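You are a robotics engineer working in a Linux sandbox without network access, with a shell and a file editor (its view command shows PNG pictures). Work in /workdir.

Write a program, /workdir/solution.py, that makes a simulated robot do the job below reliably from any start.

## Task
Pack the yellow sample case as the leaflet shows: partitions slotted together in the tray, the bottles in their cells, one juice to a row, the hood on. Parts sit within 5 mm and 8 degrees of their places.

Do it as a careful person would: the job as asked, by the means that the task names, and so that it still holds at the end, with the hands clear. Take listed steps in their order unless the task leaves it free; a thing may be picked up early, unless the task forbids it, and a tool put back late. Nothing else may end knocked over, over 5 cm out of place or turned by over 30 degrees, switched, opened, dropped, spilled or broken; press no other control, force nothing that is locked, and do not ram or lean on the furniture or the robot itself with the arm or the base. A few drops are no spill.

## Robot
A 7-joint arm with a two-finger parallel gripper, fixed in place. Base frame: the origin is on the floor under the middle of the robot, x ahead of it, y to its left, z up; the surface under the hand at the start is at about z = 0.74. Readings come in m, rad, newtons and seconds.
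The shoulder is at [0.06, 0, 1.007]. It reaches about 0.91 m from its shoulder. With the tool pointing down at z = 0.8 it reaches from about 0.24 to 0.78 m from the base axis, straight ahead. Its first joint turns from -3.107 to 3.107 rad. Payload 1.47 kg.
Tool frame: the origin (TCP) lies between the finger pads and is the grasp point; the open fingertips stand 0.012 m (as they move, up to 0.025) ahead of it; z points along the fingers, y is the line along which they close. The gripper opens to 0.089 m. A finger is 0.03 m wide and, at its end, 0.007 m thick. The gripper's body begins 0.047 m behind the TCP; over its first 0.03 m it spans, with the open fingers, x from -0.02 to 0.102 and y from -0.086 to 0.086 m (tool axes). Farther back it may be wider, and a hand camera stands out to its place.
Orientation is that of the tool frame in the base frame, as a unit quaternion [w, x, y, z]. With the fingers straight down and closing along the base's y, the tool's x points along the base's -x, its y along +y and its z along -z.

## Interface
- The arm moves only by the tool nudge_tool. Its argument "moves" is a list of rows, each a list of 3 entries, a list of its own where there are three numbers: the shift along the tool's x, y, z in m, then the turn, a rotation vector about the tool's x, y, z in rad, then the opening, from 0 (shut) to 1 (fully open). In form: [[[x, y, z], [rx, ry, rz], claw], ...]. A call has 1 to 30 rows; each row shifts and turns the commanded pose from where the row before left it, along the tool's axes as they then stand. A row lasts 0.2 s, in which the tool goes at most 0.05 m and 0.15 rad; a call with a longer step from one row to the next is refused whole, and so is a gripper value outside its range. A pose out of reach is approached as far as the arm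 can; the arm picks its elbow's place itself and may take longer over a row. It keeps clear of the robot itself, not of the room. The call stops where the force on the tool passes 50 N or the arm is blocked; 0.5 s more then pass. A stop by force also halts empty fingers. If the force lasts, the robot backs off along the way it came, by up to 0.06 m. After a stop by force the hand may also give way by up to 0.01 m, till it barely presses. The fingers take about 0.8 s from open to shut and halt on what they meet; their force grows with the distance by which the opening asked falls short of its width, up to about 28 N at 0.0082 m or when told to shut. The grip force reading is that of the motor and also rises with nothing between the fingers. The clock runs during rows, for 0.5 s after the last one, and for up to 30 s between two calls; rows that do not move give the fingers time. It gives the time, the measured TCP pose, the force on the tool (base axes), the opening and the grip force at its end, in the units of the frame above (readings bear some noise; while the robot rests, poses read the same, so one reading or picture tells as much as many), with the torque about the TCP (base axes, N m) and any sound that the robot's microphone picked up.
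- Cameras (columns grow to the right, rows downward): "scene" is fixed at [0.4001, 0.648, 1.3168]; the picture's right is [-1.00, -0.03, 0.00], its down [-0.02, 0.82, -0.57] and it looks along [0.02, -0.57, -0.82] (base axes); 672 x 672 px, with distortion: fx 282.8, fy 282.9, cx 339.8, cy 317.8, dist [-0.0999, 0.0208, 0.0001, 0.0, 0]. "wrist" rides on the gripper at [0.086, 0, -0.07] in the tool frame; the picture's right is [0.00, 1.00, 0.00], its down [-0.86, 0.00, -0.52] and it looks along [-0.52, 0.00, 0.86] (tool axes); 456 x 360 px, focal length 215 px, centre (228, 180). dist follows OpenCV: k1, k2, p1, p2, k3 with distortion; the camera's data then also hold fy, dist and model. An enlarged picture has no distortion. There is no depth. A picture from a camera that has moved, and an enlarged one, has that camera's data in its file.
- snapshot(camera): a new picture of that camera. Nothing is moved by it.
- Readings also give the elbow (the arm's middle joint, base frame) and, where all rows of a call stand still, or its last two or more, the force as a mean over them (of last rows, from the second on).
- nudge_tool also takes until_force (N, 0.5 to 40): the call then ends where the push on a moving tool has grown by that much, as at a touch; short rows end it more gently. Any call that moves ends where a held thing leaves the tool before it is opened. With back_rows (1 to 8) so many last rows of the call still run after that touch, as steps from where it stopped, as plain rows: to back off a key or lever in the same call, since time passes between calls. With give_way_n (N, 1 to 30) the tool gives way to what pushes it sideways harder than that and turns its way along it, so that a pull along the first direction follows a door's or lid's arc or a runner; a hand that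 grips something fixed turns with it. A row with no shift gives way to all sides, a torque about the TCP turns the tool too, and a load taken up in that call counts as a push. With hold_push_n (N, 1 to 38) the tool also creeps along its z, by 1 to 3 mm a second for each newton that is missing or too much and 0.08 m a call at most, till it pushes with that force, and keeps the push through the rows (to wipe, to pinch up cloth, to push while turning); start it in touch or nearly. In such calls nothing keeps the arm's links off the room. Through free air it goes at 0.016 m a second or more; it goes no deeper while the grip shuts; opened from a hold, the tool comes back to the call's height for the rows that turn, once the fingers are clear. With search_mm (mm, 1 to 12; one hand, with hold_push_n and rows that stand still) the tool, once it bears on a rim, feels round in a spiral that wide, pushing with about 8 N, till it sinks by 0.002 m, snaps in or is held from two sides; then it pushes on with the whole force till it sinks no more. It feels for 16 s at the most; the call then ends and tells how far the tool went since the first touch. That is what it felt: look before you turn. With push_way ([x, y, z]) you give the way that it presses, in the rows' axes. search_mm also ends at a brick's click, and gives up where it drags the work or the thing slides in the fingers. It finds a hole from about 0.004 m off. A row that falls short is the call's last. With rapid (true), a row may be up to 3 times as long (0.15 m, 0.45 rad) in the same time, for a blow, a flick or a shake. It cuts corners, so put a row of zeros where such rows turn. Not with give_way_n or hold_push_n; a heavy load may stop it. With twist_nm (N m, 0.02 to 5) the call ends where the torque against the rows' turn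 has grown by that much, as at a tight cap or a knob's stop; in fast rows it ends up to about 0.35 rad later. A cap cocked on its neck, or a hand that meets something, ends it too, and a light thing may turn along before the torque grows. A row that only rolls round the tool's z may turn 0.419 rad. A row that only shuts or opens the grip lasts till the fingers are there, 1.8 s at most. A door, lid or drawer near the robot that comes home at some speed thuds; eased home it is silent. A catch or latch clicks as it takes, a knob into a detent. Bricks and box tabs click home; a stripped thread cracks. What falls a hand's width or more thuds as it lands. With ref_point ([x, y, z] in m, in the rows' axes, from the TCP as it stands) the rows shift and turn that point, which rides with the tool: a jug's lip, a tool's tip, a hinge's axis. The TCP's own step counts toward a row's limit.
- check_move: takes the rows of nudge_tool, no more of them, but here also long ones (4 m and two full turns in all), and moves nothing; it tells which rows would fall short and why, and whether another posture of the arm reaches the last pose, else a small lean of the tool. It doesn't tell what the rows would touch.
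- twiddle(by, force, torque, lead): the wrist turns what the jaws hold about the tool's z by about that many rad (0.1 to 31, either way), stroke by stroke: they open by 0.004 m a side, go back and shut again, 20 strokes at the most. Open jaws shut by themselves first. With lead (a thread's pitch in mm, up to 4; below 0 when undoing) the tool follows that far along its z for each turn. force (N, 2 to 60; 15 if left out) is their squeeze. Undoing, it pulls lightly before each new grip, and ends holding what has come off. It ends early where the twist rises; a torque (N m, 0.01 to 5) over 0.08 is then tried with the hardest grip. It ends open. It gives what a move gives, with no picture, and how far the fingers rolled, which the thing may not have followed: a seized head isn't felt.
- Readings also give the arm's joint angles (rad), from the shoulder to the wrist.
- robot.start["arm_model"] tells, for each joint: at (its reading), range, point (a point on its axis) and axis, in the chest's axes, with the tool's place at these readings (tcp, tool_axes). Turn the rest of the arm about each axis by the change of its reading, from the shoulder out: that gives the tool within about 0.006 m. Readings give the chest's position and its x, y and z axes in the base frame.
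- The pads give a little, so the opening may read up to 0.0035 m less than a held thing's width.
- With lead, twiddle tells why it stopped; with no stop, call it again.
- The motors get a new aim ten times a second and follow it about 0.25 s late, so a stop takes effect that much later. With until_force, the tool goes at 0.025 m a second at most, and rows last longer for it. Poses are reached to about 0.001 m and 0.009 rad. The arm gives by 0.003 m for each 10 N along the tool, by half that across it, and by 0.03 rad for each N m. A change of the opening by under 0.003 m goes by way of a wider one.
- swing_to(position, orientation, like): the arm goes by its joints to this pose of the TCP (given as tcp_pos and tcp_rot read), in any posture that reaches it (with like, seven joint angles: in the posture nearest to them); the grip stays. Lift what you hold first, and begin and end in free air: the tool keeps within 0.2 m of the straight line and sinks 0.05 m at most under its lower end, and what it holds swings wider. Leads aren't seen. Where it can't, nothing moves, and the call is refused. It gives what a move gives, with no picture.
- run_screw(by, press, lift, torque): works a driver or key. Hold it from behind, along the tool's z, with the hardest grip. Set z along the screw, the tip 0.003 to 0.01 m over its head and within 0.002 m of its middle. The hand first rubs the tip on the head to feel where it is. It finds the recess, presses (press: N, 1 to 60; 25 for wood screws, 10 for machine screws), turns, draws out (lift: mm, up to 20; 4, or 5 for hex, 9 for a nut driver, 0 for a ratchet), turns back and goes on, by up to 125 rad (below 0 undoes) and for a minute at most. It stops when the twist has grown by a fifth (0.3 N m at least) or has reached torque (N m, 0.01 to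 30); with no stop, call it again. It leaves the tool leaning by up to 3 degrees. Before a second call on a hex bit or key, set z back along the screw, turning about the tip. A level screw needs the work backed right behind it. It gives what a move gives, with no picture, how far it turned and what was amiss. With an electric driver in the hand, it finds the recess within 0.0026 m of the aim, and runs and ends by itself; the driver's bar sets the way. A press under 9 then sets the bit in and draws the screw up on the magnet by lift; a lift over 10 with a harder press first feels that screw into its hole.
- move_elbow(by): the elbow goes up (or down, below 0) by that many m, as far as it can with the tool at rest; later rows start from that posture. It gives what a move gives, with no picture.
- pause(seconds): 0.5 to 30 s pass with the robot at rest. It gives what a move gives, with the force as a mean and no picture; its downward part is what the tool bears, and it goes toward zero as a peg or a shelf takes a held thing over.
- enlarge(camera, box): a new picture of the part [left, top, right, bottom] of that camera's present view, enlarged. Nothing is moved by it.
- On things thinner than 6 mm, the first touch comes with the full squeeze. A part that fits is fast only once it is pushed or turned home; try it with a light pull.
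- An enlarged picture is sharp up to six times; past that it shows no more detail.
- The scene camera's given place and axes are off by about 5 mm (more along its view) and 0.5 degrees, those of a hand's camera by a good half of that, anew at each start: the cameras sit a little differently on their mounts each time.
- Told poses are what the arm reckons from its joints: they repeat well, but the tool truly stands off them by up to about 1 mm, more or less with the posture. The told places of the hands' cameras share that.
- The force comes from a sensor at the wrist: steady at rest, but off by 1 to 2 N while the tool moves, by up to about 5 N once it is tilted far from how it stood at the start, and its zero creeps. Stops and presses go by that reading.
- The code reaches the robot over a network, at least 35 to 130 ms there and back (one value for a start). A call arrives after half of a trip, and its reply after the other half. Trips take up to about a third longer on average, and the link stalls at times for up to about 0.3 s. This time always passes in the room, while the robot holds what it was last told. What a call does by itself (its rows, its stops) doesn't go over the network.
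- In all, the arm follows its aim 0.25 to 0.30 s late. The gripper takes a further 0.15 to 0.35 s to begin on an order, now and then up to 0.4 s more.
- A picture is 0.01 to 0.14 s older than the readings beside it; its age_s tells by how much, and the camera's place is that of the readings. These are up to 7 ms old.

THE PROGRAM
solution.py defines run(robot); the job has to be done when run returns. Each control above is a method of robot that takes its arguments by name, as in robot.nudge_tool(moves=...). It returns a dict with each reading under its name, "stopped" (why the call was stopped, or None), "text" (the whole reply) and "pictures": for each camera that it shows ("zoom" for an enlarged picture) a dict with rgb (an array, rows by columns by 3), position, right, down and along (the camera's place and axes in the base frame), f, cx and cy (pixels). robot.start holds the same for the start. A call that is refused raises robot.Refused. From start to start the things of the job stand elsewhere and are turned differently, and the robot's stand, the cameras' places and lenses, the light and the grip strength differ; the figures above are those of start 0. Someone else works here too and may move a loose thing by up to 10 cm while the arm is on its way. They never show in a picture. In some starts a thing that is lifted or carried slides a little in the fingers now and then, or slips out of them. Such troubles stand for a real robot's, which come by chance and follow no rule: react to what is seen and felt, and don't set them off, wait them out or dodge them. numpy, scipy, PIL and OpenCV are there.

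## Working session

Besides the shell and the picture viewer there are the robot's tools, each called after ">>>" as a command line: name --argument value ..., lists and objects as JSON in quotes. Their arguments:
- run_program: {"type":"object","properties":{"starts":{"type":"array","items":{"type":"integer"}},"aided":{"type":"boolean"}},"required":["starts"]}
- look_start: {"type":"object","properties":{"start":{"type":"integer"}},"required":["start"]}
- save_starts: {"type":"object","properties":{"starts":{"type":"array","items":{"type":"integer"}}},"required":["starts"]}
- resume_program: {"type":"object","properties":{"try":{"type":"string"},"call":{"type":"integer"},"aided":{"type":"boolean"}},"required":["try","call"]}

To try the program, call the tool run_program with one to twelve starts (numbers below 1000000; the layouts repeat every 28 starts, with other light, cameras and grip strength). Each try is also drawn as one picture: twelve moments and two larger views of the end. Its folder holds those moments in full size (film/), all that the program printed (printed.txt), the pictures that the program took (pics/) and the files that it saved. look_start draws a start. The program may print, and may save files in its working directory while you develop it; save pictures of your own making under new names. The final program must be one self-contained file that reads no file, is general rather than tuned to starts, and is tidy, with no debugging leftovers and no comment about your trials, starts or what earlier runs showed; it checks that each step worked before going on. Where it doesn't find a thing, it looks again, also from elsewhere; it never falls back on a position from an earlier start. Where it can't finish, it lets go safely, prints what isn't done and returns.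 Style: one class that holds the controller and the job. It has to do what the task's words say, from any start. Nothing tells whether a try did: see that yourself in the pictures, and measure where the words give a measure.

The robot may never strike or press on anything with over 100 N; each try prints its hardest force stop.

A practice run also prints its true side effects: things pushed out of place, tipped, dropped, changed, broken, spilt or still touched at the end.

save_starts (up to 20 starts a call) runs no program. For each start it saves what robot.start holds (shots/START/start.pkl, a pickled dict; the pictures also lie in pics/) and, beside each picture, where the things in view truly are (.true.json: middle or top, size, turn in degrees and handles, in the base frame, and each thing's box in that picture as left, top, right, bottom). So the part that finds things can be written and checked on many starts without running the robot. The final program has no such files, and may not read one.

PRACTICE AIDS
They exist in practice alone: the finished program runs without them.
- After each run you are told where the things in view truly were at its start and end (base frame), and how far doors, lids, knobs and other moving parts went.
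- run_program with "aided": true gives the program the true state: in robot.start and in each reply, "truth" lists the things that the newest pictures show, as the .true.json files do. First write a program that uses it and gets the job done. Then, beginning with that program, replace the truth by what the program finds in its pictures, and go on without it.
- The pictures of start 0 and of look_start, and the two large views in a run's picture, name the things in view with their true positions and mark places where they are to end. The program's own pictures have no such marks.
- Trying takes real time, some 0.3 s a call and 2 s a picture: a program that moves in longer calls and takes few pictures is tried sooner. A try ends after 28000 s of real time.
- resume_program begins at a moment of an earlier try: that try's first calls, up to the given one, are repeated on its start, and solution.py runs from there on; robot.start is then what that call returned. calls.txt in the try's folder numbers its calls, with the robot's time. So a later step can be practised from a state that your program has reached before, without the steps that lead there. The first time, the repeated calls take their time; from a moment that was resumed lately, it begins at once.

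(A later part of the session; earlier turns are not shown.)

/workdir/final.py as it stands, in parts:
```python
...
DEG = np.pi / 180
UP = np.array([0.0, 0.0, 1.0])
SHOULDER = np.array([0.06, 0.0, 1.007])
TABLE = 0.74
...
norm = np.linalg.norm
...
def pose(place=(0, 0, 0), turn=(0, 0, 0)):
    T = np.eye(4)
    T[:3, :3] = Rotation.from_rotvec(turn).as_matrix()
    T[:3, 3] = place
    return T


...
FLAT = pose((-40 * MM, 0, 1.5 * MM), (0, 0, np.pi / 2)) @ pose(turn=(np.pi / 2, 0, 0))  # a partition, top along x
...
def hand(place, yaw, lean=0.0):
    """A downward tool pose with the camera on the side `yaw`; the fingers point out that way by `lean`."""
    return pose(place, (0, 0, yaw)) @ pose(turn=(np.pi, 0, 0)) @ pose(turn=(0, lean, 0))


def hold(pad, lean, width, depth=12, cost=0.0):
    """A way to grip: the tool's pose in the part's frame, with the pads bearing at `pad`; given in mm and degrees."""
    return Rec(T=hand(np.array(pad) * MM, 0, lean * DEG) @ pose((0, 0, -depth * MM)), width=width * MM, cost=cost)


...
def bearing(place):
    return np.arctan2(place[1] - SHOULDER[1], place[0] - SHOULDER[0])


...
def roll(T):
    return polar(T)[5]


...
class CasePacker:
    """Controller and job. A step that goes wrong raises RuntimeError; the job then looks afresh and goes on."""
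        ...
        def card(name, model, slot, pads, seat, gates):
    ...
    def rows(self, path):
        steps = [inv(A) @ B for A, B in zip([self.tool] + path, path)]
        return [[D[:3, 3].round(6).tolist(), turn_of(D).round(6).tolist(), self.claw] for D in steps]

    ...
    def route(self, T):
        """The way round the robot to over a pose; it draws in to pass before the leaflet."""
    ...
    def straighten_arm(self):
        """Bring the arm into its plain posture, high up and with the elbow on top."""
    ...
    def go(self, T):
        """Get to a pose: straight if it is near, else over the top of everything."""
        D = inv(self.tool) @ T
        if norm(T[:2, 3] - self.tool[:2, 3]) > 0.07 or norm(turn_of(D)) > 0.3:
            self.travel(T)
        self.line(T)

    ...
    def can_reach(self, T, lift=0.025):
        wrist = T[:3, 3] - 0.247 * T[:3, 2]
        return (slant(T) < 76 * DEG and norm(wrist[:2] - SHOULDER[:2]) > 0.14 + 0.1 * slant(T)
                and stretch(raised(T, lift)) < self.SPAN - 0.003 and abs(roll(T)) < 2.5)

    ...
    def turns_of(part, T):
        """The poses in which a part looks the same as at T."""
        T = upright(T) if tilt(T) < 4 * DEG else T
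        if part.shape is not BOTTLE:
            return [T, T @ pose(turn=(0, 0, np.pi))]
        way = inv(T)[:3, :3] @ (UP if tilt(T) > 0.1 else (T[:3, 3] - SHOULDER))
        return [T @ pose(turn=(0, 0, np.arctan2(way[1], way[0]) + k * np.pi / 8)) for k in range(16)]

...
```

```bash
cd /workdir && cat src/e_job.py
```

```text
    # ---------------------------------------------------------------- planning

    def room_for(self, solids, T, but=()):
        """The room between solids at a pose and the known things, but for the given ones."""
        near = [p for p in self.known() + [self.leaflet] if p not in but and norm(p.T[:2, 3] - T[:2, 3]) < 0.45]
        return gap_to(solids, np.vstack([apply(inv(T) @ p.T, p.shape.skin) for p in near])) if near else 1.0

    def can_reach(self, T, lift=0.025):
        wrist = T[:3, 3] - 0.247 * T[:3, 2]
        return (slant(T) < 76 * DEG and norm(wrist[:2] - SHOULDER[:2]) > 0.14 + 0.1 * slant(T)
                and stretch(raised(T, lift)) < self.SPAN - 0.003 and abs(roll(T)) < 2.5)

    def hand_room(self, T, opening, but=()):
        """The room that the hand has at a pose; none if it would meet the table."""
        fingers = hand_shape(opening)
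        over_table = apply(inv(self.table) @ T, np.vstack([fingers.skin, WRIST.skin]))
        if ((over_table[:, 0] > -3 * MM) & (over_table[:, 2] < 0)).any():
            return -1.0
        return self.room_for(fingers.solids + WRIST.solids, T, but)

    @staticmethod
    def turns_of(part, T):
        """The poses in which a part looks the same as at T."""
        T = upright(T) if tilt(T) < 4 * DEG else T
        if part.shape is not BOTTLE:
            return [T, T @ pose(turn=(0, 0, np.pi))]
        way = inv(T)[:3, :3] @ (UP if tilt(T) > 0.1 else (T[:3, 3] - SHOULDER))
        return [T @ pose(turn=(0, 0, np.arctan2(way[1], way[0]) + k * np.pi / 8)) for k in range(16)]

    def grips(self, part, holds, rest=None, tips=(0,)):
        """The grips that the hand can take on a part, to bring it to rest so; roomy and upright ones first.
        The closing fingers can tip a lying partition up, by so many degrees."""
        found = []
        for turned, tip in product(self.turns_of(part, part.T), tips):
            T = min((turned @ pose(turn=(way * tip * DEG, 0, 0)) for way in (1, -1)), key=tilt)
            for way, play in product(holds, (0.024, 0.009)):
                tool, at_rest = T @ way.T, 0 if rest is None else slant(rest @ way.T)
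                if at_rest < 70 * DEG and self.can_reach(tool):
                    opening = min(way.width + play + 0.13 * np.sin(tip * DEG), 0.088)
                    cost = np.hypot(slant(tool), at_rest) + 0.1 * abs(roll(tool)) + way.cost + 1.2 * tip * DEG
                    found.append(Rec(tool=tool, hold=way, opening=opening, cost=cost, room=None))
        whim = 0.2 * max(self.mishaps - 1, 0)  # what keeps going wrong is tried in another way
        found.sort(key=lambda grip: grip.cost + whim * self.random.random())
        for least, most in ((0.007, 2), (0.002, 0.007), (-0.002, 0.002)):
            for grip in found:
                if grip.room is None:
                    grip.room = self.hand_room(grip.tool, grip.opening)
                if least < grip.room <= most and self.joints_allow(grip.tool):
                    yield grip

    def seat_for(self, part, hold):
        """The part's pose in the tray, turned so that the hand can put it there with that hold; or None."""
        entry = part.gates[-1 if part is self.hood else 0] + 0.005
        seats = [S for S in self.turns_of(part, self.tray.T @ part.seat) if self.can_reach(S @ hold.T, entry)]
        for S in sorted(seats, key=lambda S: abs(roll(S @ hold.T))):
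            if self.hand_room(S @ hold.T, hold.width + 0.01, [part]) > 0:
                return inv(self.tray.T) @ S

    def righting_grips(self, part, holds):
        """The grips with which a part can be held upright."""
        lies = part.tint == 'brown' and tilt(part.T) > 35 * DEG
        return self.grips(part, holds, np.eye(4), (0, 12, 25) if lies else (0,))

    def best_grip(self, part):
        """The best grip with which a part can go straight into the tray; or None."""
        if part.shape is BOTTLE and tilt(part.T) > 35 * DEG:  # it would swing about its cap
            return None
        grips = self.righting_grips(part, part.holds)
        return next((grip for grip in grips if self.seat_for(part, grip.hold) is not None), None)

    def free_spots(self, turns, shunned=()):
        """Poses on bare table, turned by these angles from their bearing; roomy and near ones first."""
        spots = self.table_grid(0.035, 0.33, 0.67)
        spots = spots[apply(inv(self.table), spots)[:, 0] > 0.06]
        taken = [apply(p.T, p.shape.skin) for p in self.known() + [self.leaflet] if p is not self.held]
        room = cKDTree(np.vstack(taken + list(shunned))[:, :2]).query(spots[:, :2])[0]
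        merit = np.minimum(room, 0.14) - 0.12 * norm(spots - self.tool[:3, 3], axis=1)
        spots = [s for s in spots[np.argsort(-merit)[:80]] if self.on_table(s + np.array(circle(0, 0.065, 12)))]
        return [pose(spot, (0, 0, bearing(spot) + turn * DEG)) for spot in spots[:20] for turn in turns]

    def edge_spots(self, place):
        """Poses at which a flat partition juts out over the table's edge; those near a place first."""
        spots = [self.table @ pose((0.011, y, 0), (0, 0, np.pi)) for y in np.arange(-0.7, 0.7, 0.025)]
        beneath = np.array(list(product((-0.01, -0.06), (-0.1, 0, 0.1), [0])))
        return sorted((T for T in spots if self.on_table(apply(T, beneath))), key=lambda T: norm(T[:3, 3] - place))

    def resting_places(self, part):
        """Where a stray part could be put, the better kind first: the holds to take it by, how it would rest,
        the spots, and the holds by which it is to be taken from there."""
        half_turns = np.eye(4), pose(turn=(0, 0, np.pi))
        if part.shape is BOTTLE:
            yield part.makeshifts, np.eye(4), self.free_spots(range(0, 360, 30)), part.holds
            for turn in half_turns:
                yield part.makeshifts, LYING @ turn, self.free_spots((180, 135, -135, 90, -90)), part.makeshifts
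        if part.tint == 'brown':
            for turn in half_turns:
                yield part.edge_holds, FLAT @ turn, self.edge_spots(part.T[:3, 3]), part.holds

    def places_for(self, part, hold, rest, spots):
        """The poses on the spots at which the part can be set down with that hold."""
        for spot in spots:
            T = spot @ rest
            if (self.can_reach(T @ hold.T) and self.room_for(part.shape.solids, T, [part]) > 0.02
                    and self.hand_room(T @ hold.T, min(hold.width + 0.024, 0.088), [part]) > 0.006
                    and self.joints_allow(T @ hold.T)):
                yield T

    def plan_move(self, part):
        """A grip on a stray part and a pose to bring it to, from which it can be set upright; or None."""
        for holds, rest, spots, later in self.resting_places(part):
            tried = []
            for grip in self.grips(part, holds, rest):
                if any(grip.hold is way for way in tried):
                    continue
                tried.append(grip.hold)
                for T in self.places_for(part, grip.hold, rest, spots):
                    with supposed(part, T):
                        second = next(self.righting_grips(part, later), None)
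                    if second and second.room > 0.002:
                        return Rec(grip=grip, T=T)

    def plan_drag(self, part):
        """Where to press on a part that lies on the table, and a shift that gives it more room; or None."""
        tools = [T @ way for T in self.turns_of(part, part.T) for way in part.presses]
        tools = sorted((T for T in tools if slant(T) < 25 * DEG and self.can_reach(T)), key=slant)

        def room(shift):
            return self.room_for(part.shape.solids, pose(shift) @ part.T, [part])

        def merit(shift):
            return min(room(shift), 0.06) - 0.3 * abs(norm((part.T[:3, 3] + shift - SHOULDER)[:2]) - 0.5)

        least, before = min(room(0 * UP), 0.004) - 0.002, merit(0 * UP)
        for shift in sorted(np.array(circle(0, 0.03, 16) + circle(0, 0.06, 16)), key=merit, reverse=True):
            way = np.linspace(0 * UP, shift, 7)
            if (merit(shift) > before + 0.005 and min(map(room, way)) > least
                    and self.on_table(apply(part.T, part.shape.middle) + shift + np.array(circle(0, 0.03, 8)))):
                for tool in tools:
                    if all(self.hand_room(pose(step) @ tool, PRESSING, [part]) > 0 for step in way):
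                        return tool, shift

    # ---------------------------------------------------------------- taking a part

    def take(self, part, grip):
        """Grip a part that has just been located."""
        self.set_opening(grip.opening)
        self.go(grip.tool @ pose((0, 0, -0.045)))
        if grip.hold.width > 0.05:  # the fingertips feel for the table and clear it again
            self.line(grip.tool @ pose((0, 0, -0.008)), self.GENTLE)
            if not self.feel(grip.tool @ pose((0, 0, 0.004)), self.CREEP, 3):
                self.line(self.tool @ pose((0, 0, -self.SKIM)))
        elif not self.feel(grip.tool, self.GENTLE, 6):
            raise RuntimeError(f'the fingers met something beside the {part.name}')
        missed_by = (inv(grip.tool) @ self.tool)[:3, 3] * [1, 0, 1]
        self.grasp(part, inv(grip.hold.T @ pose(missed_by)), grip.hold.width)

    def lift(self):
        self.held.racked = False
        self.line(raised(self.tool, 0.025), self.GENTLE)
        self.rise()

    def set_down(self, T):
        """Carry the held part to a pose on the table, lower it till it touches, and let go."""
        tool = T @ inv(self.grip)
        self.go(raised(tool, 0.035))
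        self.feel(raised(tool, -0.003), 0.004, 3)
        self.release(0.024)
        self.rise()

    def put_aside(self, shunned=()):
        """Set the held part on a free spot; a partition is set on edge at a slant, from where it sinks flat."""
        part = self.held
        way = Rec(T=inv(self.grip), width=self.grip_width)
        rest = np.eye(4)
        if part.tint == 'brown':
            rest = pose(turn=(30 * DEG * (self.grip_width < 0.05), 0, 0)) @ hand((0, 0, 0), 0) @ self.grip
            skin = apply(rest, part.shape.skin)
            rest = pose(-np.r_[skin[:, :2].mean(0), skin[:, 2].min() - 2 * MM]) @ rest
        spots = self.free_spots((0, 45, -45, 90, -90, 135, -135, 180), shunned)
        T = next(self.places_for(part, way, rest, spots), None)
        if T is None:
            raise RuntimeError(f'there is no room to put the {part.name} down')
        self.set_down(T)

    def drag(self, part, tool, shift):
        """Press lightly on a lying part and draw it over the table."""
        self.set_opening(PRESSING)
        self.go(tool @ pose((0, 0, -0.045)))
        self.feel(tool @ pose((0, 0, -0.006)), self.GENTLE, 3)
        if self.feel(tool @ pose((0, 0, 0.005)), self.CREEP, 2):
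            raise RuntimeError(f'the fingers missed the {part.name}')
        self.follow(between(self.tool, pose(shift) @ self.tool, 0.003), hold_push_n=4)
        part.T = pose(shift) @ part.T
        self.line(self.tool @ pose((0, 0, -0.01)), self.CREEP)

    def standing_bottles(self):
        return [b for b in self.bottles if b.T is not None and not b.packed and self.stands(b)]

    def move_bottle_from(self, points):
        """Make room by putting aside the loose bottle that stands nearest to the points."""
        loose = self.standing_bottles()
        gaps = [norm((points - b.T[:3, 3])[:, :2], axis=1).min() for b in loose]
        if min(gaps, default=1) > 0.13:
            raise RuntimeError('there is no room to work in')
        bottle = loose[np.argmin(gaps)]
        self.locate(bottle)
        grip = self.best_grip(bottle)
        if grip is None:
            raise RuntimeError('a bottle that is in the way cannot be taken')
        self.take(bottle, grip)
        self.lift()
        self.put_aside([points])

    def make_room(self, part):
        """Move a bottle from beside a stray part, or from where that part would have to be put."""
        with ExitStack() as as_if:
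            for bottle in self.standing_bottles():
                as_if.enter_context(supposed(bottle, None if bottle is not part else part.T))
            move = self.plan_move(part)
        self.move_bottle_from(np.vstack([apply(T, part.shape.skin) for T in (part.T, move.T if move else part.T)]))

    def way_free(self, shift):
        """Whether the holder, with its partitions, can be pushed that far over the table."""
        rack = [self.holder] + self.racked()
        rim = apply(pose(shift) @ self.holder.T, np.array(list(product((-0.03, 0.03), (-0.05, 0.05), [0]))))
        return self.on_table(rim) and all(self.room_for(p.shape.solids, pose(t * shift) @ p.T, rack) > 0.004
                                          for p in rack for t in (0.25, 0.5, 0.75, 1))

    def push_holder(self, shift):
        """Slide the holder across its slots by the partition that is in the fingers."""
        if not self.feel(pose(shift) @ self.tool, 0.005, 8):
            raise RuntimeError('the holder sticks')
        self.holder.T = pose(shift) @ self.holder.T
        self.fill_rack()

    def draw_holder_in(self, card):
        """Draw the holder toward the robot until that partition can be reached."""
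        across = self.holder.T[:3, 1] * np.sign(self.holder.T[:3, 1] @ (SHOULDER - self.holder.T[:3, 3]))
        nearest = min(self.racked(), key=lambda other: norm(other.T[:3, 3] - SHOULDER))
        for way in np.arange(0.012, 0.16, 0.004):
            if any(self.can_reach(T @ way_to_hold.T) for way_to_hold in card.holds[8:13]
                   for T in self.turns_of(card, pose((way - 0.006) * across) @ card.T)):
                break
        if not self.way_free(way * across):
            return self.move_bottle_from(apply(pose(way * across) @ self.holder.T, HOLDER.skin))
        self.locate(nearest)
        grip = self.best_grip(nearest)
        if grip is None:
            raise RuntimeError('the holder is out of reach')
        self.take(nearest, grip)
        self.push_holder(way * across)
        self.release(0.02)

    def ease(self, part):
        """Do one thing that makes a part easier to take."""
        if part.racked:
            return self.draw_holder_in(part)
        move = self.plan_move(part)
        grip = move.grip if move else next(self.grips(part, part.makeshifts + part.edge_holds), None)
        drag = None if grip and grip.room > 0.002 else self.plan_drag(part)
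        if drag:
            self.drag(part, *drag)
        elif move or (grip and grip.hold.width < 0.01):
            self.take(part, grip)
            self.lift()
            if move:
                return self.set_down(move.T)
            self.put_aside()
        else:
            self.make_room(part)

    def fetch(self, part):
        """Find a part, make it ready to be taken if need be, and lift it, unless it sits in its place."""
        for _ in range(8):
            self.locate(part)
            if self.seated(part):
                return
            grip = self.best_grip(part)
            if grip:
                break
            self.ease(part)
        else:
            raise RuntimeError(f'the {part.name} cannot be taken')
        self.take(part, grip)
        if self.racked() == [part]:
            back = self.holder.T[:3, 1] * (self.holder.T[:3, 1] @ (self.holder.home - self.holder.T)[:3, 3])
            if norm(back) > 0.015 and self.way_free(back):
                self.push_holder(back)
        self.lift()

    # ---------------------------------------------------------------- putting a part in

    def over_seat(self, seat, height):
        """The tool pose that holds the part straight, that high over its seat."""
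        return raised(self.tray.T @ seat, height) @ inv(self.grip)

    def aim(self, part, T, doubt):
        """Hold the part near a tool pose over its seat, and measure both it and the tray."""
        if part is self.hood:  # it hides the tray unless it is drawn back
            edge = apply(T @ self.grip, np.array([0.0835, 0, 0.1015]))
            camera = T @ self.mount
            ray = unit(edge - camera[:3, 3]) + unit(camera[:3, :3] @ [0, -0.8, 1])
            seen = camera[:3, 3] + ray * (TABLE + 0.05 - camera[2, 3]) / ray[2]
            T = pose((apply(T @ self.grip, np.array([0.072, 0, 0])) - seen) * [1, 1, 0]) @ T
        views = [self.look_at([self.tray, part], T)]
        skin, in_hand = part.shape.skin, apply(self.grip, part.shape.skin)
        if part is self.hood:
            rim = apply(self.tray.T, TRAY.skin[TRAY.skin[:, 2] > 0.04])
            ahead = apply(inv(self.tool), rim)[:, 0]
            views.append(self.snap(rim[ahead > ahead.max() - 0.04]))
        elif part.tint == 'brown':
            end, top = skin[:, 0] > skin[:, 0].max() - 0.005, skin[:, 2] > 0.07
            for piece in (end & (skin[:, 2] < 0.01), end & top, top & (abs(in_hand[:, 0]) < 0.035)):
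                views.append(self.snap(apply(part.T, skin[piece])))
        if self.fit_in_hand(part, views) < 0.5:
            self.put_aside()
            raise RuntimeError(f'the {part.name} has shifted too far in the fingers')
        self.grip = inv(self.tool) @ part.T
        self.confirm(self.tray, views, doubt)

    def lower_in(self, part, seat):
        """Lower the held part into its seat, feeling at each rim whether it passes. Tells whether it is home."""
        self.line(self.over_seat(seat, part.gates[0] + 0.005), self.GENTLE)
        unloaded = self.rest()
        for gate in part.gates:
            if not (self.feel(self.over_seat(seat, gate + 0.004), 0.005, 4)
                    and self.feel(self.over_seat(seat, gate - 0.004), self.CREEP, 4)
                    and self.rest() < unloaded + 1.5):
                return False
        if self.feel(self.over_seat(seat, 0.006), 0.005, 4):
            self.feel(self.over_seat(seat, -0.002), self.CREEP, 3)
        return part.T[2, 3] < TABLE + seat[2, 3] + 0.012

    def put_in(self, part):
        """Carry the held part to the tray and seat it. Tells whether it went in."""
        if self.tray.T is None:
            raise RuntimeError('the tray was not found')
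        seat = self.seat_for(part, Rec(T=inv(self.grip), width=self.grip_width))
        if seat is None:
            return False
        above = max(part.gates[0] + 0.03, 0.125 - part.seat[2, 3])
        self.aim(part, self.over_seat(seat, above), 6)
        for aside in [(0, 0, 0)] * 2 + circle(0, 2 * MM, 4):
            self.aim(part, self.over_seat(seat, above if part is self.hood else part.gates[0] + 0.012), 2)
            if self.lower_in(part, pose(aside) @ seat):
                self.release()
                self.line(raised(self.tool, 0.04), self.GENTLE)
                return True
            self.line(raised(self.tool, TABLE + seat[2, 3] + above - part.T[2, 3]), self.GENTLE)
        return False

    def seated(self, part):
        """Whether a part, as it was last measured, sits in its place."""
        D = inv(self.tray.T @ part.seat) @ part.T
        turned = abs(np.sin(heading(D))) * (part.shape is not BOTTLE)
        shifted = norm(apply(D, part.shape.middle) - part.shape.middle)
        return shifted < 0.0045 and tilt(D) < 5 * DEG and turned < 6.5 * DEG

    def check_seats(self, parts, views):
        """Measure the parts in the tray; one that is off its place counts as unpacked. Tells whether all sit."""
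        if parts != [self.hood]:
            self.confirm(self.tray, views, 3)
        for part in parts:
            fits = []
            for skew in (0, 7, -7, 14, -14, 21, -21, 28, -28) if part.shape is SHORT else (0,):
                part.packed, part.T = False, self.tray.T @ part.seat @ pose(turn=(0, 0, skew * DEG))
                free = freedom(1.5, 1.5, 3, 1.5, 1.5, 1.5 * (part.shape is not BOTTLE))
                fits.append((self.fit(part, views, free), part.T))
                if fits[0][0] > 0.6:
                    break
            support, part.T = max(fits, key=lambda fit: fit[0])
            if support < 0.45:
                raise RuntimeError(f'the {part.name} is not in its place')
            part.packed = self.seated(part)
        return all(part.packed for part in parts)

    def check_packed(self):
        """Look into the tray. Tells whether all that has been put in still sits right."""
        views = self.look_round(self.tray, ((-0.8, 0.22), (0.8, 0.22)))
        return self.check_seats([part for part in self.steps if part.packed], views)

    # ---------------------------------------------------------------- the job

    def tray_is_open(self):
        hood, tray = self.hood.T, self.tray.T
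        return not self.held and hood is not None and tray is not None and norm((hood - tray)[:3, 3]) > 0.12

    def pack(self, part):
        if part is self.hood and self.tray_is_open() and not self.check_packed():
            return
        if self.held is not part:
            self.fetch(part)
        if not self.held:
            part.packed = True
        elif self.put_in(part):
            aside = pose((0, 0.03 * (part.tint == 'brown'), 0))
            self.check_seats([part], [self.look_at([self.tray, part], raised(self.tool, 0.04) @ aside)])
        else:
            self.put_aside()
            if self.check_packed():
                raise RuntimeError(f'the {part.name} does not go in')

    def next_step(self):
        if (self.mount == self.MOUNT).all():
            return self.calibrate()
        part = next(part for part in self.steps if not part.packed)
        if self.held and self.held is not part:
            return self.put_aside()
        self.pack(part)

    def work(self):
        """Do the steps in turn; after a mishap, get clear, look at everything again and go on."""
        for _ in range(len(self.steps) + self.PATIENCE):
            try:
                if self.mishaps or not self.overview:
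                    if self.held is self.hood:
                        self.put_aside()
                    self.survey()
                self.next_step()
                self.mishaps = 0
            except (RuntimeError, self.robot.Refused) as mishap:
                self.mishaps += 1
                print(f'{mishap}; looking again')
            if self.hood.packed:
                return

    def let_go(self):
        """Leave nothing in the fingers: set it on a free spot, or else on what is beneath it."""
        try:
            self.put_aside()
        except RuntimeError:
            if self.held:
                self.feel(raised(self.tool, TABLE - apply(self.held.T, self.held.shape.skin)[:, 2].min()), 0.005, 3)
                self.release()

    def run(self):
        try:
            self.work()
            if self.held:
                self.let_go()
            self.rise()
        except (RuntimeError, self.robot.Refused) as failure:
            print(failure)
        left = [part.name for part in self.steps if not part.packed]
        print('Not done: ' + ', '.join(left) if left else 'The case is packed.')


def run(robot):
    CasePacker(robot).run()
```

```bash
cd /workdir && cat src/z_debug.py; cat dev/sum.py; cat dev/rp.py; ls; ls runs 2>/dev/null | tail -20; tail -40 solution.py
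```

```text
import pickle, traceback, time as clock
np.set_printoptions(suppress=True, precision=1, linewidth=200)
LOG = open('log.txt', 'w')
def log(*a): print(*a, file=LOG, flush=True)
NAMES = {'tray': 'shelf tray', 'hood': 'case hood', 'holder': 'partition holder', 'orange bottle': 'orange juice bottle', 'apple bottle': 'apple juice bottle'}
def brief(p): return None if p.T is None else '%s t%.0f h%.0f' % ((apply(p.T, p.shape.middle) * 1e3).round().astype(int).tolist(), tilt(p.T) / DEG, heading(p.T) / DEG)
class Debug(CasePacker):
    pics = []; fits = []; truth = []; time = 0; last = None; quiet = False; events = []; merits = []
    def take_readings(self, reply):
        super().take_readings(reply); self.truth = reply.get('truth') or self.truth; self.time = reply['time']; self.last = reply
        if reply.get('stopped') or 'out of reach' in reply.get('text', '') or 'sound' in reply.get('text', ''):
            log('   t%.0f' % self.time, [l[:50] if l[0] == 's' else l[43:170] for l in reply['text'].split('\n') if l.startswith(('stopped', 'out of', 'sound'))], self.tool[:3, 3] * 1e3, self.force)
    def view_of(self, p):
        v = super().view_of(p); v.n = len(self.pics)
        self.pics.append(dict(rgb=cv2.imencode('.png', p['rgb'])[1], f=p['f'], cx=p['cx'], cy=p['cy'], T=self.tool.copy(), w=self.width, truth=self.truth, mount=self.mount.copy(), gain=self.gain, time=self.time)); return v
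    def err(self, part):
        name = part.name.rstrip(' 123'); c = [t for t in self.truth if t['name'] == NAMES.get(name, name)]
        if not c or part.T is None: return ''
        mid = apply(part.T, part.shape.middle); t = min(c, key=lambda t: norm(t['centre'] - mid))
        return 'ERR %s yaw %.1f tilt %.1f/%d' % (part.T[:3, :3].T @ (mid - t['centre']) * 1e3, 0 if part.shape is BOTTLE or t['tilt'] > 20 else (heading(part.T) / DEG - t['yaw'] + 90) % 180 - 90, tilt(part.T) / DEG, t['tilt'])
    def state(self):
        return dict(parts=[(p.name, None if p.T is None else p.T.copy(), p.packed, p.racked) for p in [self.tray, self.holder] + self.steps], table=self.table, leaflet=self.leaflet.T, overview=[v.n for v in self.overview], mount=self.mount.copy(), tool=self.tool.copy(), tone=self.table_tone, gain=self.gain, pic=len(self.pics))
    def event(self, kind, part=None):
        self.events.append(dict(self.state(), kind=kind, part=part and part.name)); return 'e%d' % (len(self.events) - 1)
    def note(self, part, T0, views, r, free=None, frame=None):
        D = inv(T0) @ part.T
        self.fits.append(dict(name=part.name, T0=T0, T=part.T.copy(), views=[v.n for v in views], free=free, frame=frame, support=r, held=part is self.held, mount=self.mount.copy(), others=[(p.name, p.T.copy()) for p in self.known() if p is not part]))
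        log('  f%d t%.0f' % (len(self.fits) - 1, self.time), part.name, 'HELD' if part is self.held else '', [v.n for v in views], '%.2f' % r, 'd', D[:3, 3] * 1e3, turn_of(D) / DEG, self.err(part))
    def fit(self, part, views, free, frame=None, mount_free=freedom()):
        T0 = part.T.copy(); r = super().fit(part, views, free, frame, mount_free)
        if self.quiet: self.tried.append((r, views))
        else: self.note(part, T0, views, r, free, frame)
        return r
    def fit_in_hand(self, part, views):
        T0 = part.T.copy(); self.quiet, self.tried = True, []; r = super().fit_in_hand(part, views); self.quiet = False; self.note(part, T0, views, r, part.free); return r
    def locate_stray(self, part):
        T0 = part.T.copy(); self.quiet, self.tried = True, []; e = self.event('stray', part)
        try: super().locate_stray(part)
        finally:
            self.quiet = False
            if self.tried and part.T is not None: self.note(part, T0, self.tried[-1][1], max(t[0] for t in self.tried[-20:]))
            log('NOTE stray', e, part.name, brief(part), self.err(part), 'f%d' % (len(self.fits) - 1))
    def seek(self, points, tint, views, last=None):
        T, m = super().seek(points, tint, views, last); self.merits.append('%s%.0f' % (tint[0], m * 100)); return T, m
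    def seek_in_space(self, part, views, place):
        T, m = super().seek_in_space(part, views, place); self.merits.append('S%.0f' % (m * 100)); return T, m
    def survey(self):
        self.merits = []; super().survey(); log('SURVEY', self.event('survey'), [v.n for v in self.overview], ' '.join(self.merits), 'table %.0f %.1f' % (self.table[:2, 3] @ self.table[:2, 0] * 1e3, heading(self.table) / DEG))
        log('  ', '; '.join('%s %s' % (p.name[:5], brief(p)) for p in [self.tray, self.holder] + self.steps if not p.packed and not p.racked))
    def calibrate(self):
        super().calibrate(); D = inv(self.MOUNT) @ self.mount; log('MOUNT', D[:3, 3] * 1e3, turn_of(D) * 1e3)
    def lower_in(self, part, seat):
        r = super().lower_in(part, seat); log('  lower_in', r, 'left %.1f' % ((part.T[2, 3] - TABLE - part.seat[2, 3]) * 1e3), self.force); return r
    def ease(self, part):
        log('NOTE ease', self.event('ease', part), part.name, 't%.0f' % self.time); super().ease(part)
    def set_down(self, T):
        log('NOTE set_down', self.held.name, T[:3, 3] * 1e3, 'tilt %.0f slant %.0f' % (tilt(T) / DEG, slant(T @ inv(self.grip)) / DEG)); super().set_down(T)
    def drag(self, part, tool, shift):
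        log('NOTE drag', part.name, shift * 1e3, 'slant %.0f' % (slant(tool) / DEG)); super().drag(part, tool, shift)
    def pack(self, part):
        if '!' + part.name in SCENARIO: raise SystemExit
        log('PACK', part.name, 't%.0f' % self.time); super().pack(part)
    troubles = 0
    def next_step(self):
        if self.troubles > 4 + len(SCENARIO): raise SystemError('too many troubles')
        try: super().next_step()
        except Exception as e: self.troubles += 1; log('TROUBLE', 't%.0f' % self.time, str(e), [l.split()[-1] for l in traceback.format_exc().split('\n') if 'File' in l][4:]); raise
    def grasp(self, part, grip, width):
        try: super().grasp(part, grip, width)
        finally: log('NOTE' if slant(self.tool) > .5 or width > .03 else ' ', ' grasp', part.name, 'slant %.0f roll %.2f stretch %.3f w %.1f F %.1f z %.1f' % (slant(self.tool) / DEG, roll(self.tool), stretch(self.tool), self.width * 1e3, self.last['grip_force'], self.tool[2, 3] * 1e3), self.force, 'q', np.array(self.last['joint angles']) - [bearing(self.tool[:3, 3]), 0, 0, 0, 0, 0, 0])
    DROPS = []
    def put_in(self, part):
        if part.name in self.DROPS:
            self.DROPS.remove(part.name); u = self.dice.uniform(0, 1.05) ** 1.3
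            a, b = polar(self.tool), polar(hand(self.tray.T[:3, 3] * [1, 1, 0] + 1.01 * UP, bearing(self.tray.T[:3, 3])))
            self.travel(from_polar(*(a + (b - a) * u))); d = inv(self.tool)[:3, :3] @ (unit(from_polar(*b)[:3, 3] - from_polar(*a)[:3, 3]) * self.dice.uniform(0, .025) + self.dice.normal(size=3) * .004)
            r = self.dice.normal(size=3) * .025; self.held = None; part.T = None; self.claw = (self.width + .02) / .089
            self.send([self.tool @ pose(d * k, r * k) for k in (1, 2, 3)]); log('NOTE test drop', part.name, self.tool[:3, 3] * 1e3); raise RuntimeError('test drop')
        return super().put_in(part)
    def work(self):
        for s in SCENARIO:
            if s[0] == '@':
                for p in self.steps[:[p.name for p in self.steps].index(s[1:])]: p.packed, p.racked = True, False
        if self.DROPS: self.PATIENCE += len(self.DROPS)
        super().work()
def run(robot):
    d = Debug(robot); d.dice = np.random.default_rng(int(robot.start['pictures']['wrist']['rgb'].sum())); d.DROPS = list(SCENARIO)
    try: d.run()
    except (SystemExit, SystemError) as e: print('stop', e)
    finally: pickle.dump(dict(pics=d.pics, fits=d.fits, events=d.events), open('dbg.pkl', 'wb'))
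import sys,glob,re
for d in sorted(glob.glob(f'/workdir/runs/{sys.argv[1]}*')):
    try: L=open(d+'/log.txt').read().split('\n')
    except Exception: print(d,'no log'); continue
    print('==',d.split('/')[-1],'layout',int(d.split('start')[-1])%28, [l for l in L if l.startswith('MOUNT')][:1])
    cur=''; low={}
    for i,l in enumerate(L):
        if l.startswith('PACK'): cur=l[5:]
        if l.startswith(('TROUBLE','NOTE')) or 'lower_in False' in l or 'sound' in l or 'out of reach' in l and i>0: print('  ',i,cur,'|',l.strip()[:190])
        m=re.match(r'  (f\d+) t\d+ ([a-z ]+?)(?: \d)? (HELD)? ?\[[\d, ]+\] ([\d.]+) d',l)
        if m:
            k=m[2].strip()[:5]+('H' if m[3] else ''); low[k]=min(low.get(k,(9,'')),(float(m[4]),m[1]))
            e=re.search(r'ERR \[(.*?)\] yaw (\S+) tilt (\S+)/(\d+)',l)
            if e:
                v=[float(x) for x in e[1].split()]
                if max(abs(v[0]),abs(v[1]))>2.5 or abs(v[2])>4 or abs(float(e[2]))>1.3 or abs(float(e[3])-int(e[4]))>2.5: print('   ERR',l.strip()[:150])
    print('   low',' '.join(f'{k}:{v[0]:.2f}({v[1]})' for k,v in low.items() if v[0]<.72))
import sys,time; sys.path.insert(0,'/workdir/dev'); sys.path.insert(0,'/workdir')
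from util import *
from final import *
import final
NAMES = {'tray': 'shelf tray', 'hood': 'case hood', 'holder': 'partition holder', 'orange bottle': 'orange juice bottle', 'apple bottle': 'apple juice bottle'}
class Replay(CasePacker):
    def __init__(s,run):
        super().__init__(Rec(start=dict(tcp_rot=[1,0,0,0],tcp_pos=[0,0,0],grip_width=0,ft_force=[0,0,0])))
        s.d=pickle.load(open(glob.glob(f'/workdir/runs/{run}*/dbg.pkl')[0],'rb')); s.proto={p.name:p for p in [s.tray,s.holder]+s.steps}
    def known(s): return s.others
    def view(s,n,mount=None):
        p=dict(s.d['pics'][n]); p['rgb']=cv2.imdecode(p['rgb'],1); s.tool=p['T']; s.held=None; s.width=p['w']; s.gain=p['gain']; s.mount=p['mount'] if mount is None else mount
        v=s.view_of(p); v.truth=p['truth']; return v
    def mk(s,name,T): return Rec(**{**vars(s.proto.get(name) or s.proto[name+' 1']),'T':T.copy()})
    def setup(s,k):
        f=s.d['fits'][k]; V=[s.view(n,f['mount']) for n in f['views']]; s.others=[s.mk(*o) for o in f['others']]; return f,s.mk(f['name'],f['T0']),V
    def err(s,part,v):
        c=[t for t in v.truth if t['name']==NAMES.get(part.name.rstrip(' 123'),part.name.rstrip(' 123'))]
        if not c: return None
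        mid=apply(part.T,np.array([0,0,c[0]['size'][2]/2])); t=min(c,key=lambda t:norm(t['centre']-mid))
        return np.r_[part.T[:3,:3].T@(mid-t['centre'])*1e3,0 if part.shape is BOTTLE else (heading(part.T)/DEG-t['yaw']+90)%180-90,tilt(part.T)/DEG-t['tilt']]
    def draw(s,v,parts,k=2):
        im=cv2.resize(v.rgb.astype('u1'),None,fx=k,fy=k,interpolation=cv2.INTER_CUBIC)
        for p,col in zip(parts,((0,255,255),(255,0,255),(255,255,255))*4):
            pts,_,_=s.edge_points(p,v)
            for u in pixels(v,apply(inv(v.camera)@p.T,pts)): cv2.circle(im,tuple((((u+.5)*k-.5)*8).astype(int).tolist()),10,col,-1,cv2.LINE_AA,3)
        return im
if __name__=='__main__':
    r=Replay(sys.argv[1]); ims=[]; L=[]
    for a in sys.argv[2:]:
        if a[0]=='p': ims.append(cv2.resize(r.view(int(a[1:])).rgb.astype('u1'),None,fx=2,fy=2)); L.append(a); continue
        f,p,V=r.setup(int(a)); p.T=f['T']; ims+=[r.draw(v,[p]) for v in V]; L+=[a]*len(V)
    sheet(ims,'/tmp/s.png',2 if len(ims)<5 else 3,w=800 if len(ims)<5 else 600,labels=L)
class Scene(Replay):
    """restore the state at an event"""
    known=CasePacker.known
    def restore(s,k):
        e=s.d['events'][k]
        for n,T,pk,rk in e['parts']: p=s.proto[n]; p.T,p.packed,p.racked=T,pk,rk
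        s.table,s.table_tone=e['table'],e['tone']; s.leaflet.T=e.get('leaflet'); s.overview=[s.view(n,e['mount']) for n in e['overview']]; s.gain=e['gain']
        for v in s.overview:
            s.develop(v); bare=v.in_sight&(v.classes['any']<.3); bright=v.tones[...,0]>1.6*s.table_tone; v.ground=np.float32(np.dstack([bare&bright,bare&~bright]))
        s.tool=e['tool']; s.e=e; return s.proto.get(e['part'])
dev
final.py
log.txt
mk.sh
old
ov.py
pics
runs
shots
solution.py
src
start0
tab.py
020_start117
022_start115
023_start115
023_start118
023_start119
023_start120
024_start118
028_start118
028_start119
028_start120
029_start114
029_start116
029_start117
029_start121
030_start116
030_start117
030_start121
030_start122
030_start123
031_start116
        try:
            self.put_aside()
        except RuntimeError:
            if self.held:
                self.feel(raised(self.tool, TABLE - apply(self.held.T, self.held.shape.skin)[:, 2].min()), 0.005, 3)
                self.release()

    def run(self):
        try:
            self.work()
            if self.held:
                self.let_go()
            self.rise()
        except (RuntimeError, self.robot.Refused) as failure:
            print(failure)
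        left = [part.name for part in self.steps if not part.packed]
        print('Not done: ' + ', '.join(left) if left else 'The case is packed.')


def run(robot):
    CasePacker(robot).run()

def run(robot):
    c = CasePacker(robot); c.straighten_arm(); out = open('log.txt', 'w')
    for turn, far in ((45, .35), (0, .30)):
        table = pose(turn=(0, 0, turn * DEG)) @ pose((far, 0, TABLE))
        for s in (-.36, -.3, -.24, .24, .3, .36, .42, .48, .54):
            spot = table @ pose((0.011, s, 0), (0, 0, np.pi)); card = spot @ FLAT
            c.go(hand(card[:3, 3] + .22 * UP, bearing(card[:3, 3]) + 1.6)); row = []
            for turned in c.turns_of(c.cards[0], card):
                T = min((turned @ pose(turn=(w * 25 * DEG, 0, 0)) for w in (1, -1)), key=tilt)
                for lean in (-16, 0, 16):
                    tool = T @ hold((0, 0, 64), lean, 3).T; wr = tool[:3, 3] - .247 * tool[:3, 2]
                    if not c.can_reach(tool): row.append('      -      '); continue
                    path = c.route(tool @ pose((0, 0, -0.06)))[::-4][::-1] + [tool @ pose((0, 0, -0.06)), tool]
                    txt = robot.check_move(moves=c.rows(path))
                    k = 'ok' if 'every row is in reach' in txt else 'BODY' if 'body' in txt else 'JNT' if 'joint' in txt else 'other'
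                    row.append('%4s %.2f %4.1f' % (k, norm(wr[:2] - SHOULDER[:2]), roll(tool)))
                    if k != 'ok': print(turn, s, lean, len(path), txt[:260].replace('\n', ' '), file=out)
            print(turn, s, ' | '.join(row))
```

```bash
cd /workdir && ls runs/031_start116; cat runs/031_start116/printed.txt | cut -c1-200 | tail -20; cat runs/031_start116/calls.txt | tail -5 | cut -c1-400; grep -rh "check_move" runs/030_start116/calls.txt | head -3 | cut -c1-300
```

```text
calls.txt
film
film.png
log.txt
pics
printed.txt
solution.py
45 -0.36   ok 0.40 -0.6 |   ok 0.32 -0.7 |   ok 0.26 -0.9 |   ok 0.26  2.2 |   ok 0.32  2.4 |       -      
45 -0.3   ok 0.34 -0.7 |   ok 0.27 -0.8 |       -       |       -       |   ok 0.27  2.3 |   ok 0.34  2.5
45 -0.24   ok 0.28 -0.8 |       -       |       -       |       -       |       -       |   ok 0.28  2.4
Traceback (most recent call last):
  File "solution.py", line 1438, in run
    if k != 'ok': print(turn, s, lean, len(path), txt[:260].replace('\n', ' '), file=out)
                                                  ~~~^^^^^^
KeyError: slice(None, 260, None)
17 11.7 s check_move
18 12.7 s nudge_tool
19 16.1 s nudge_tool
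20 17.1 s nudge_tool
21 17.1 s check_move
92 131.2 s check_move
93 131.2 s check_move
94 131.3 s check_move
```

```bash
cd /workdir && cp final.py solution.py && cat >> solution.py <<'EOF'

def run(robot):
    c = CasePacker(robot); c.straighten_arm(); out = open('log.txt', 'w'); shown = set()
    for turn, far in ((45, .35), (0, .30)):
        table = pose(turn=(0, 0, turn * DEG)) @ pose((far, 0, TABLE))
        for s in (-.42, -.36, -.3, -.24, .24, .3, .36, .42, .48, .54):
            spot = table @ pose((0.011, s, 0), (0, 0, np.pi)); card = spot @ FLAT
            c.go(hand(card[:3, 3] + .27 * UP, bearing(card[:3, 3]) + 1.6)); row = []
            for turned in c.turns_of(c.cards[0], card):
                T = min((turned @ pose(turn=(w * 25 * DEG, 0, 0)) for w in (1, -1)), key=tilt)
                for lean in (-16, 0, 16):
                    tool = T @ hold((0, 0, 64), lean, 3).T; wr = tool[:3, 3] - .247 * tool[:3, 2]
                    if not c.can_reach(tool): row.append('      -       '); continue
                    path = c.route(tool @ pose((0, 0, -0.06)))[::-4][::-1] + [tool @ pose((0, 0, -0.06)), tool]
                    rep = robot.check_move(moves=c.rows(path)); txt = rep['text']
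                    k = 'ok' if 'every row is in reach' in txt else 'BODY' if 'body' in txt else 'JNT' if 'joint' in txt else 'other'
                    if k not in shown: shown.add(k); print(type(rep), {a: str(b)[:300] for a, b in rep.items()}, 'every row is in reach' in rep)
                    row.append('%4s %.2f %4.1f' % (k, norm(wr[:2] - SHOULDER[:2]), roll(tool)))
                    if k != 'ok': print(turn, s, lean, len(path), txt[:260].replace('\n', ' '), file=out)
            print(turn, s, ' | '.join(row))
EOF
```

```text
(no output)
```

>>> run_program --starts '[116]' --aided true

```text
start 116: the program ran to its end; ended at 51 s after 95 calls; force stops 0; side effects: none; picture: runs/032_start116/film.png
truly, at the start (base frame, m): shelf tray middle [0.35, 0.48, 0.765], turned 46.0 degrees; long partition middle [0.043, 0.733, 0.786], turned -28.0 degrees; short partition middle [-0.002, 0.649, 0.786], turned -28.0 degrees; short partition middle [0.02, 0.691, 0.786], turned -28.0 degrees; orange juice bottle middle [0.169, 0.52, 0.796], turned 163.0 degrees; orange juice bottle middle [0.204, 0.589, 0.796], turned 37.0 degrees; orange juice bottle middle [0.201, 0.43, 0.796], turned 111.0 degrees; apple juice bottle middle [0.329, 0.259, 0.796], turned 67.0 degrees; apple juice bottle middle [0.267, 0.319, 0.796], turned -61.0 degrees; apple juice bottle middle [0.461, 0.306, 0.796], turned -68.0 degrees; case hood middle [0.466, 0.154, 0.805], turned -46.0 degrees
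truly, at the end (base frame, m): shelf tray middle [0.35, 0.48, 0.765], turned 46.0 degrees; long partition middle [0.043, 0.733, 0.786], turned -28.0 degrees; short partition middle [-0.002, 0.649, 0.786], turned -28.0 degrees; short partition middle [0.02, 0.691, 0.786], turned -28.0 degrees; orange juice bottle middle [0.169, 0.52, 0.796], turned 163.0 degrees; orange juice bottle middle [0.204, 0.589, 0.796], turned 37.0 degrees; orange juice bottle middle [0.201, 0.43, 0.796], turned 111.0 degrees; apple juice bottle middle [0.329, 0.259, 0.796], turned 67.0 degrees; apple juice bottle middle [0.267, 0.319, 0.796], turned -61.0 degrees; apple juice bottle middle [0.461, 0.306, 0.796], turned -68.0 degrees; case hood middle [0.466, 0.154, 0.805], turned -46.0 degrees; leaflet middle [0.476, 0.705, 0.873], turned -46.0 degrees; partition holder middle [0.02, 0.69, 0.752], turned -28.0 degrees
truly, parts that move: pump button slides from 0 (shut) to 4 (open) mm: -0 at the start, -0 to -0 on the way, -0 at the end
z': [0.746, 0.826]}, {'name': 'short par", 'pictures': '{}'} False
45 0.24       -        | BODY 0.29 -2.3 |       -        | BODY 0.36  0.6 | BODY 0.29  0.8 |       -       
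45 0.3 BODY 0.28 -2.3 | BODY 0.35 -2.4 |       -        | BODY 0.42  0.5 | BODY 0.35  0.7 | BODY 0.28  0.9
45 0.36 BODY 0.34 -2.3 |       -        |       -        |   ok 0.48  0.4 |   ok 0.41  0.6 | BODY 0.34  0.8
<class 'dict'> {'stopped': 'None', 'text': 'would fall short: row 13, 14 (row 13: joint 5, 7 at its end (1 is at the shoulder); short by 0.15 m and 0.0 rad; another posture of the arm reaches the last pose)', 'would fall short': 'row 13, 14 (row 13: joint 5, 7 at its end (1 is at the shoulder); short by 0.15 m and 0.0 rad; another posture of the arm reaches the last pose)', 'truth': "[{'name': 'shelf tray', 'centre': [0.35, 0.48, 0.765], 'size': [0.158, 0.1, 0.05], 'yaw': 46.0, 'tilt': 0, 'foot_top_z': [0.74, 0.79]}, {'name': 'long partition', 'centre': [0.043, 0.733, 0.786], 'size': [0.15, 0.003, 0.08], 'yaw': -28.0, 'tilt': 2, 'foot_top_z': [0.746, 0.826]}, {'name': 'short par", 'pictures': '{}'} False
45 0.42  JNT 0.40 -2.4 |       -        |       -        |   ok 0.54  0.4 |   ok 0.47  0.6 |   ok 0.40  0.7
45 0.48  JNT 0.46 -2.5 |       -        |       -        |   ok 0.60  0.3 |   ok 0.53  0.5 |   ok 0.46  0.7
45 0.54  JNT 0.52 -2.5 |       -        |       -        |   ok 0.66  0.3 |   ok 0.59  0.5 |   ok 0.52  0.6
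0 -0.42   ok 0.49 -0.3 |   ok 0.42 -0.5 |   ok 0.35 -0.7 |   ok 0.35  2.5 |       -        |       -       
0 -0.36   ok 0.43 -0.4 |   ok 0.36 -0.6 |   ok 0.29 -0.7 |   ok 0.29  2.4 |       -        |       -       
0 -0.3   ok 0.37 -0.5 |   ok 0.30 -0.6 |       -        |       -        |       -        |       -       
0 -0.24   ok 0.31 -0.6 |       -        |       -        |       -        |       -        |       -       
0 0.24       -        |       -        |       -        |   ok 0.31  0.6 |       -        |       -       
0 0.3       -        |       -        |       -        |   ok 0.37  0.5 |   ok 0.30  0.6 |       -       
0 0.36 BODY 0.29 -2.4 |       -        |       -        |   ok 0.43  0.4 |   ok 0.36  0.6 |   ok 0.29  0.7
0 0.42 BODY 0.35 -2.5 |       -        |       -        |   ok 0.49  0.3 |   ok 0.42  0.5 |   ok 0.35  0.7
0 0.48       -        |       -        |       -        |   ok 0.55  0.3 |   ok 0.48  0.4 |   ok 0.41  0.6
0 0.54       -        |       -        |       -        |   ok 0.61  0.2 |   ok 0.54  0.4 |   ok 0.47  0.6
```

```bash
cd /workdir && head -3 runs/032_start116/printed.txt | cut -c1-330; grep "^<class" runs/032_start116/printed.txt | awk '{print $NF}'; cut -c1-250 runs/032_start116/log.txt | head -12
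```

```text
<class 'dict'> {'stopped': 'None', 'text': 'every row is in reach', 'every row is in reach': '', 'truth': "[{'name': 'shelf tray', 'centre': [0.35, 0.48, 0.765], 'size': [0.158, 0.1, 0.05], 'yaw': 46.0, 'tilt': 0, 'foot_top_z': [0.74, 0.79]}, {'name': 'long partition', 'centre': [0.043, 0.733, 0.786], 'size': [0.15, 0.003, 0.08]
45 -0.42   ok 0.46 -0.5 |   ok 0.38 -0.7 |   ok 0.32 -0.8 |   ok 0.32  2.3 |   ok 0.38  2.5 |       -       
45 -0.36   ok 0.40 -0.6 |   ok 0.32 -0.7 |   ok 0.26 -0.9 |   ok 0.26  2.2 |   ok 0.32  2.4 |       -       
True
False
False
45 0.24 0 14 would fall short: row 10, 11, 12, 13, 14 (row 10: the arm would meet the robot's body; short by 0.009 m and 0.297 rad; another posture of the arm reaches the last pose)
45 0.24 -16 7 would fall short: row 5, 6, 7 (row 5: the arm would meet the robot's body; short by 0.017 m and 0.209 rad; another posture of the arm reaches the last pose)
45 0.24 0 7 would fall short: row 5, 6, 7 (row 5: the arm would meet the robot's body; short by 0.028 m and 0.332 rad; no clear posture reaches the last pose from here; it does with the tool turned by [-0.07, 0.192, 0.175] rad about the base axes)
45 0.3 -16 14 would fall short: row 10, 11, 12, 13, 14 (row 10: the arm would meet the robot's body; short by 0.004 m and 0.122 rad; another posture of the arm reaches the last pose)
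45 0.3 0 14 would fall short: row 11, 12, 13, 14 (row 11: the arm would meet the robot's body; short by 0.01 m and 0.367 rad; another posture of the arm reaches the last pose)
45 0.3 -16 7 would fall short: row 5 (row 5: the arm would meet the robot's body; short by 0.02 m and 0.262 rad; another posture of the arm reaches the last pose)
45 0.3 0 7 would fall short: row 5, 6, 7 (row 5: the arm would meet the robot's body; short by 0.022 m and 0.262 rad; another posture of the arm reaches the last pose)
45 0.3 16 6 would fall short: row 4, 5, 6 (row 4: the arm would meet the robot's body; short by 0.026 m and 0.297 rad; another posture of the arm reaches the last pose)
45 0.36 -16 14 would fall short: row 11, 12, 13, 14 (row 11: the arm would meet the robot's body; short by 0.006 m and 0.227 rad; another posture of the arm reaches the last pose)
45 0.36 16 7 would fall short: row 5, 6, 7 (row 5: the arm would meet the robot's body; short by 0.014 m and 0.157 rad; another posture of the arm reaches the last pose)
45 0.42 -16 14 would fall short: row 13, 14 (row 13: joint 5, 7 at its end (1 is at the shoulder); short by 0.15 m and 0.0 rad; another posture of the arm reaches the last pose)
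45 0.48 -16 14 would fall short: row 13, 14 (row 13: joint 5, 7 at its end (1 is at the shoulder); short by 0.161 m and 0.017 rad; another posture of the arm reaches the last pose)
```

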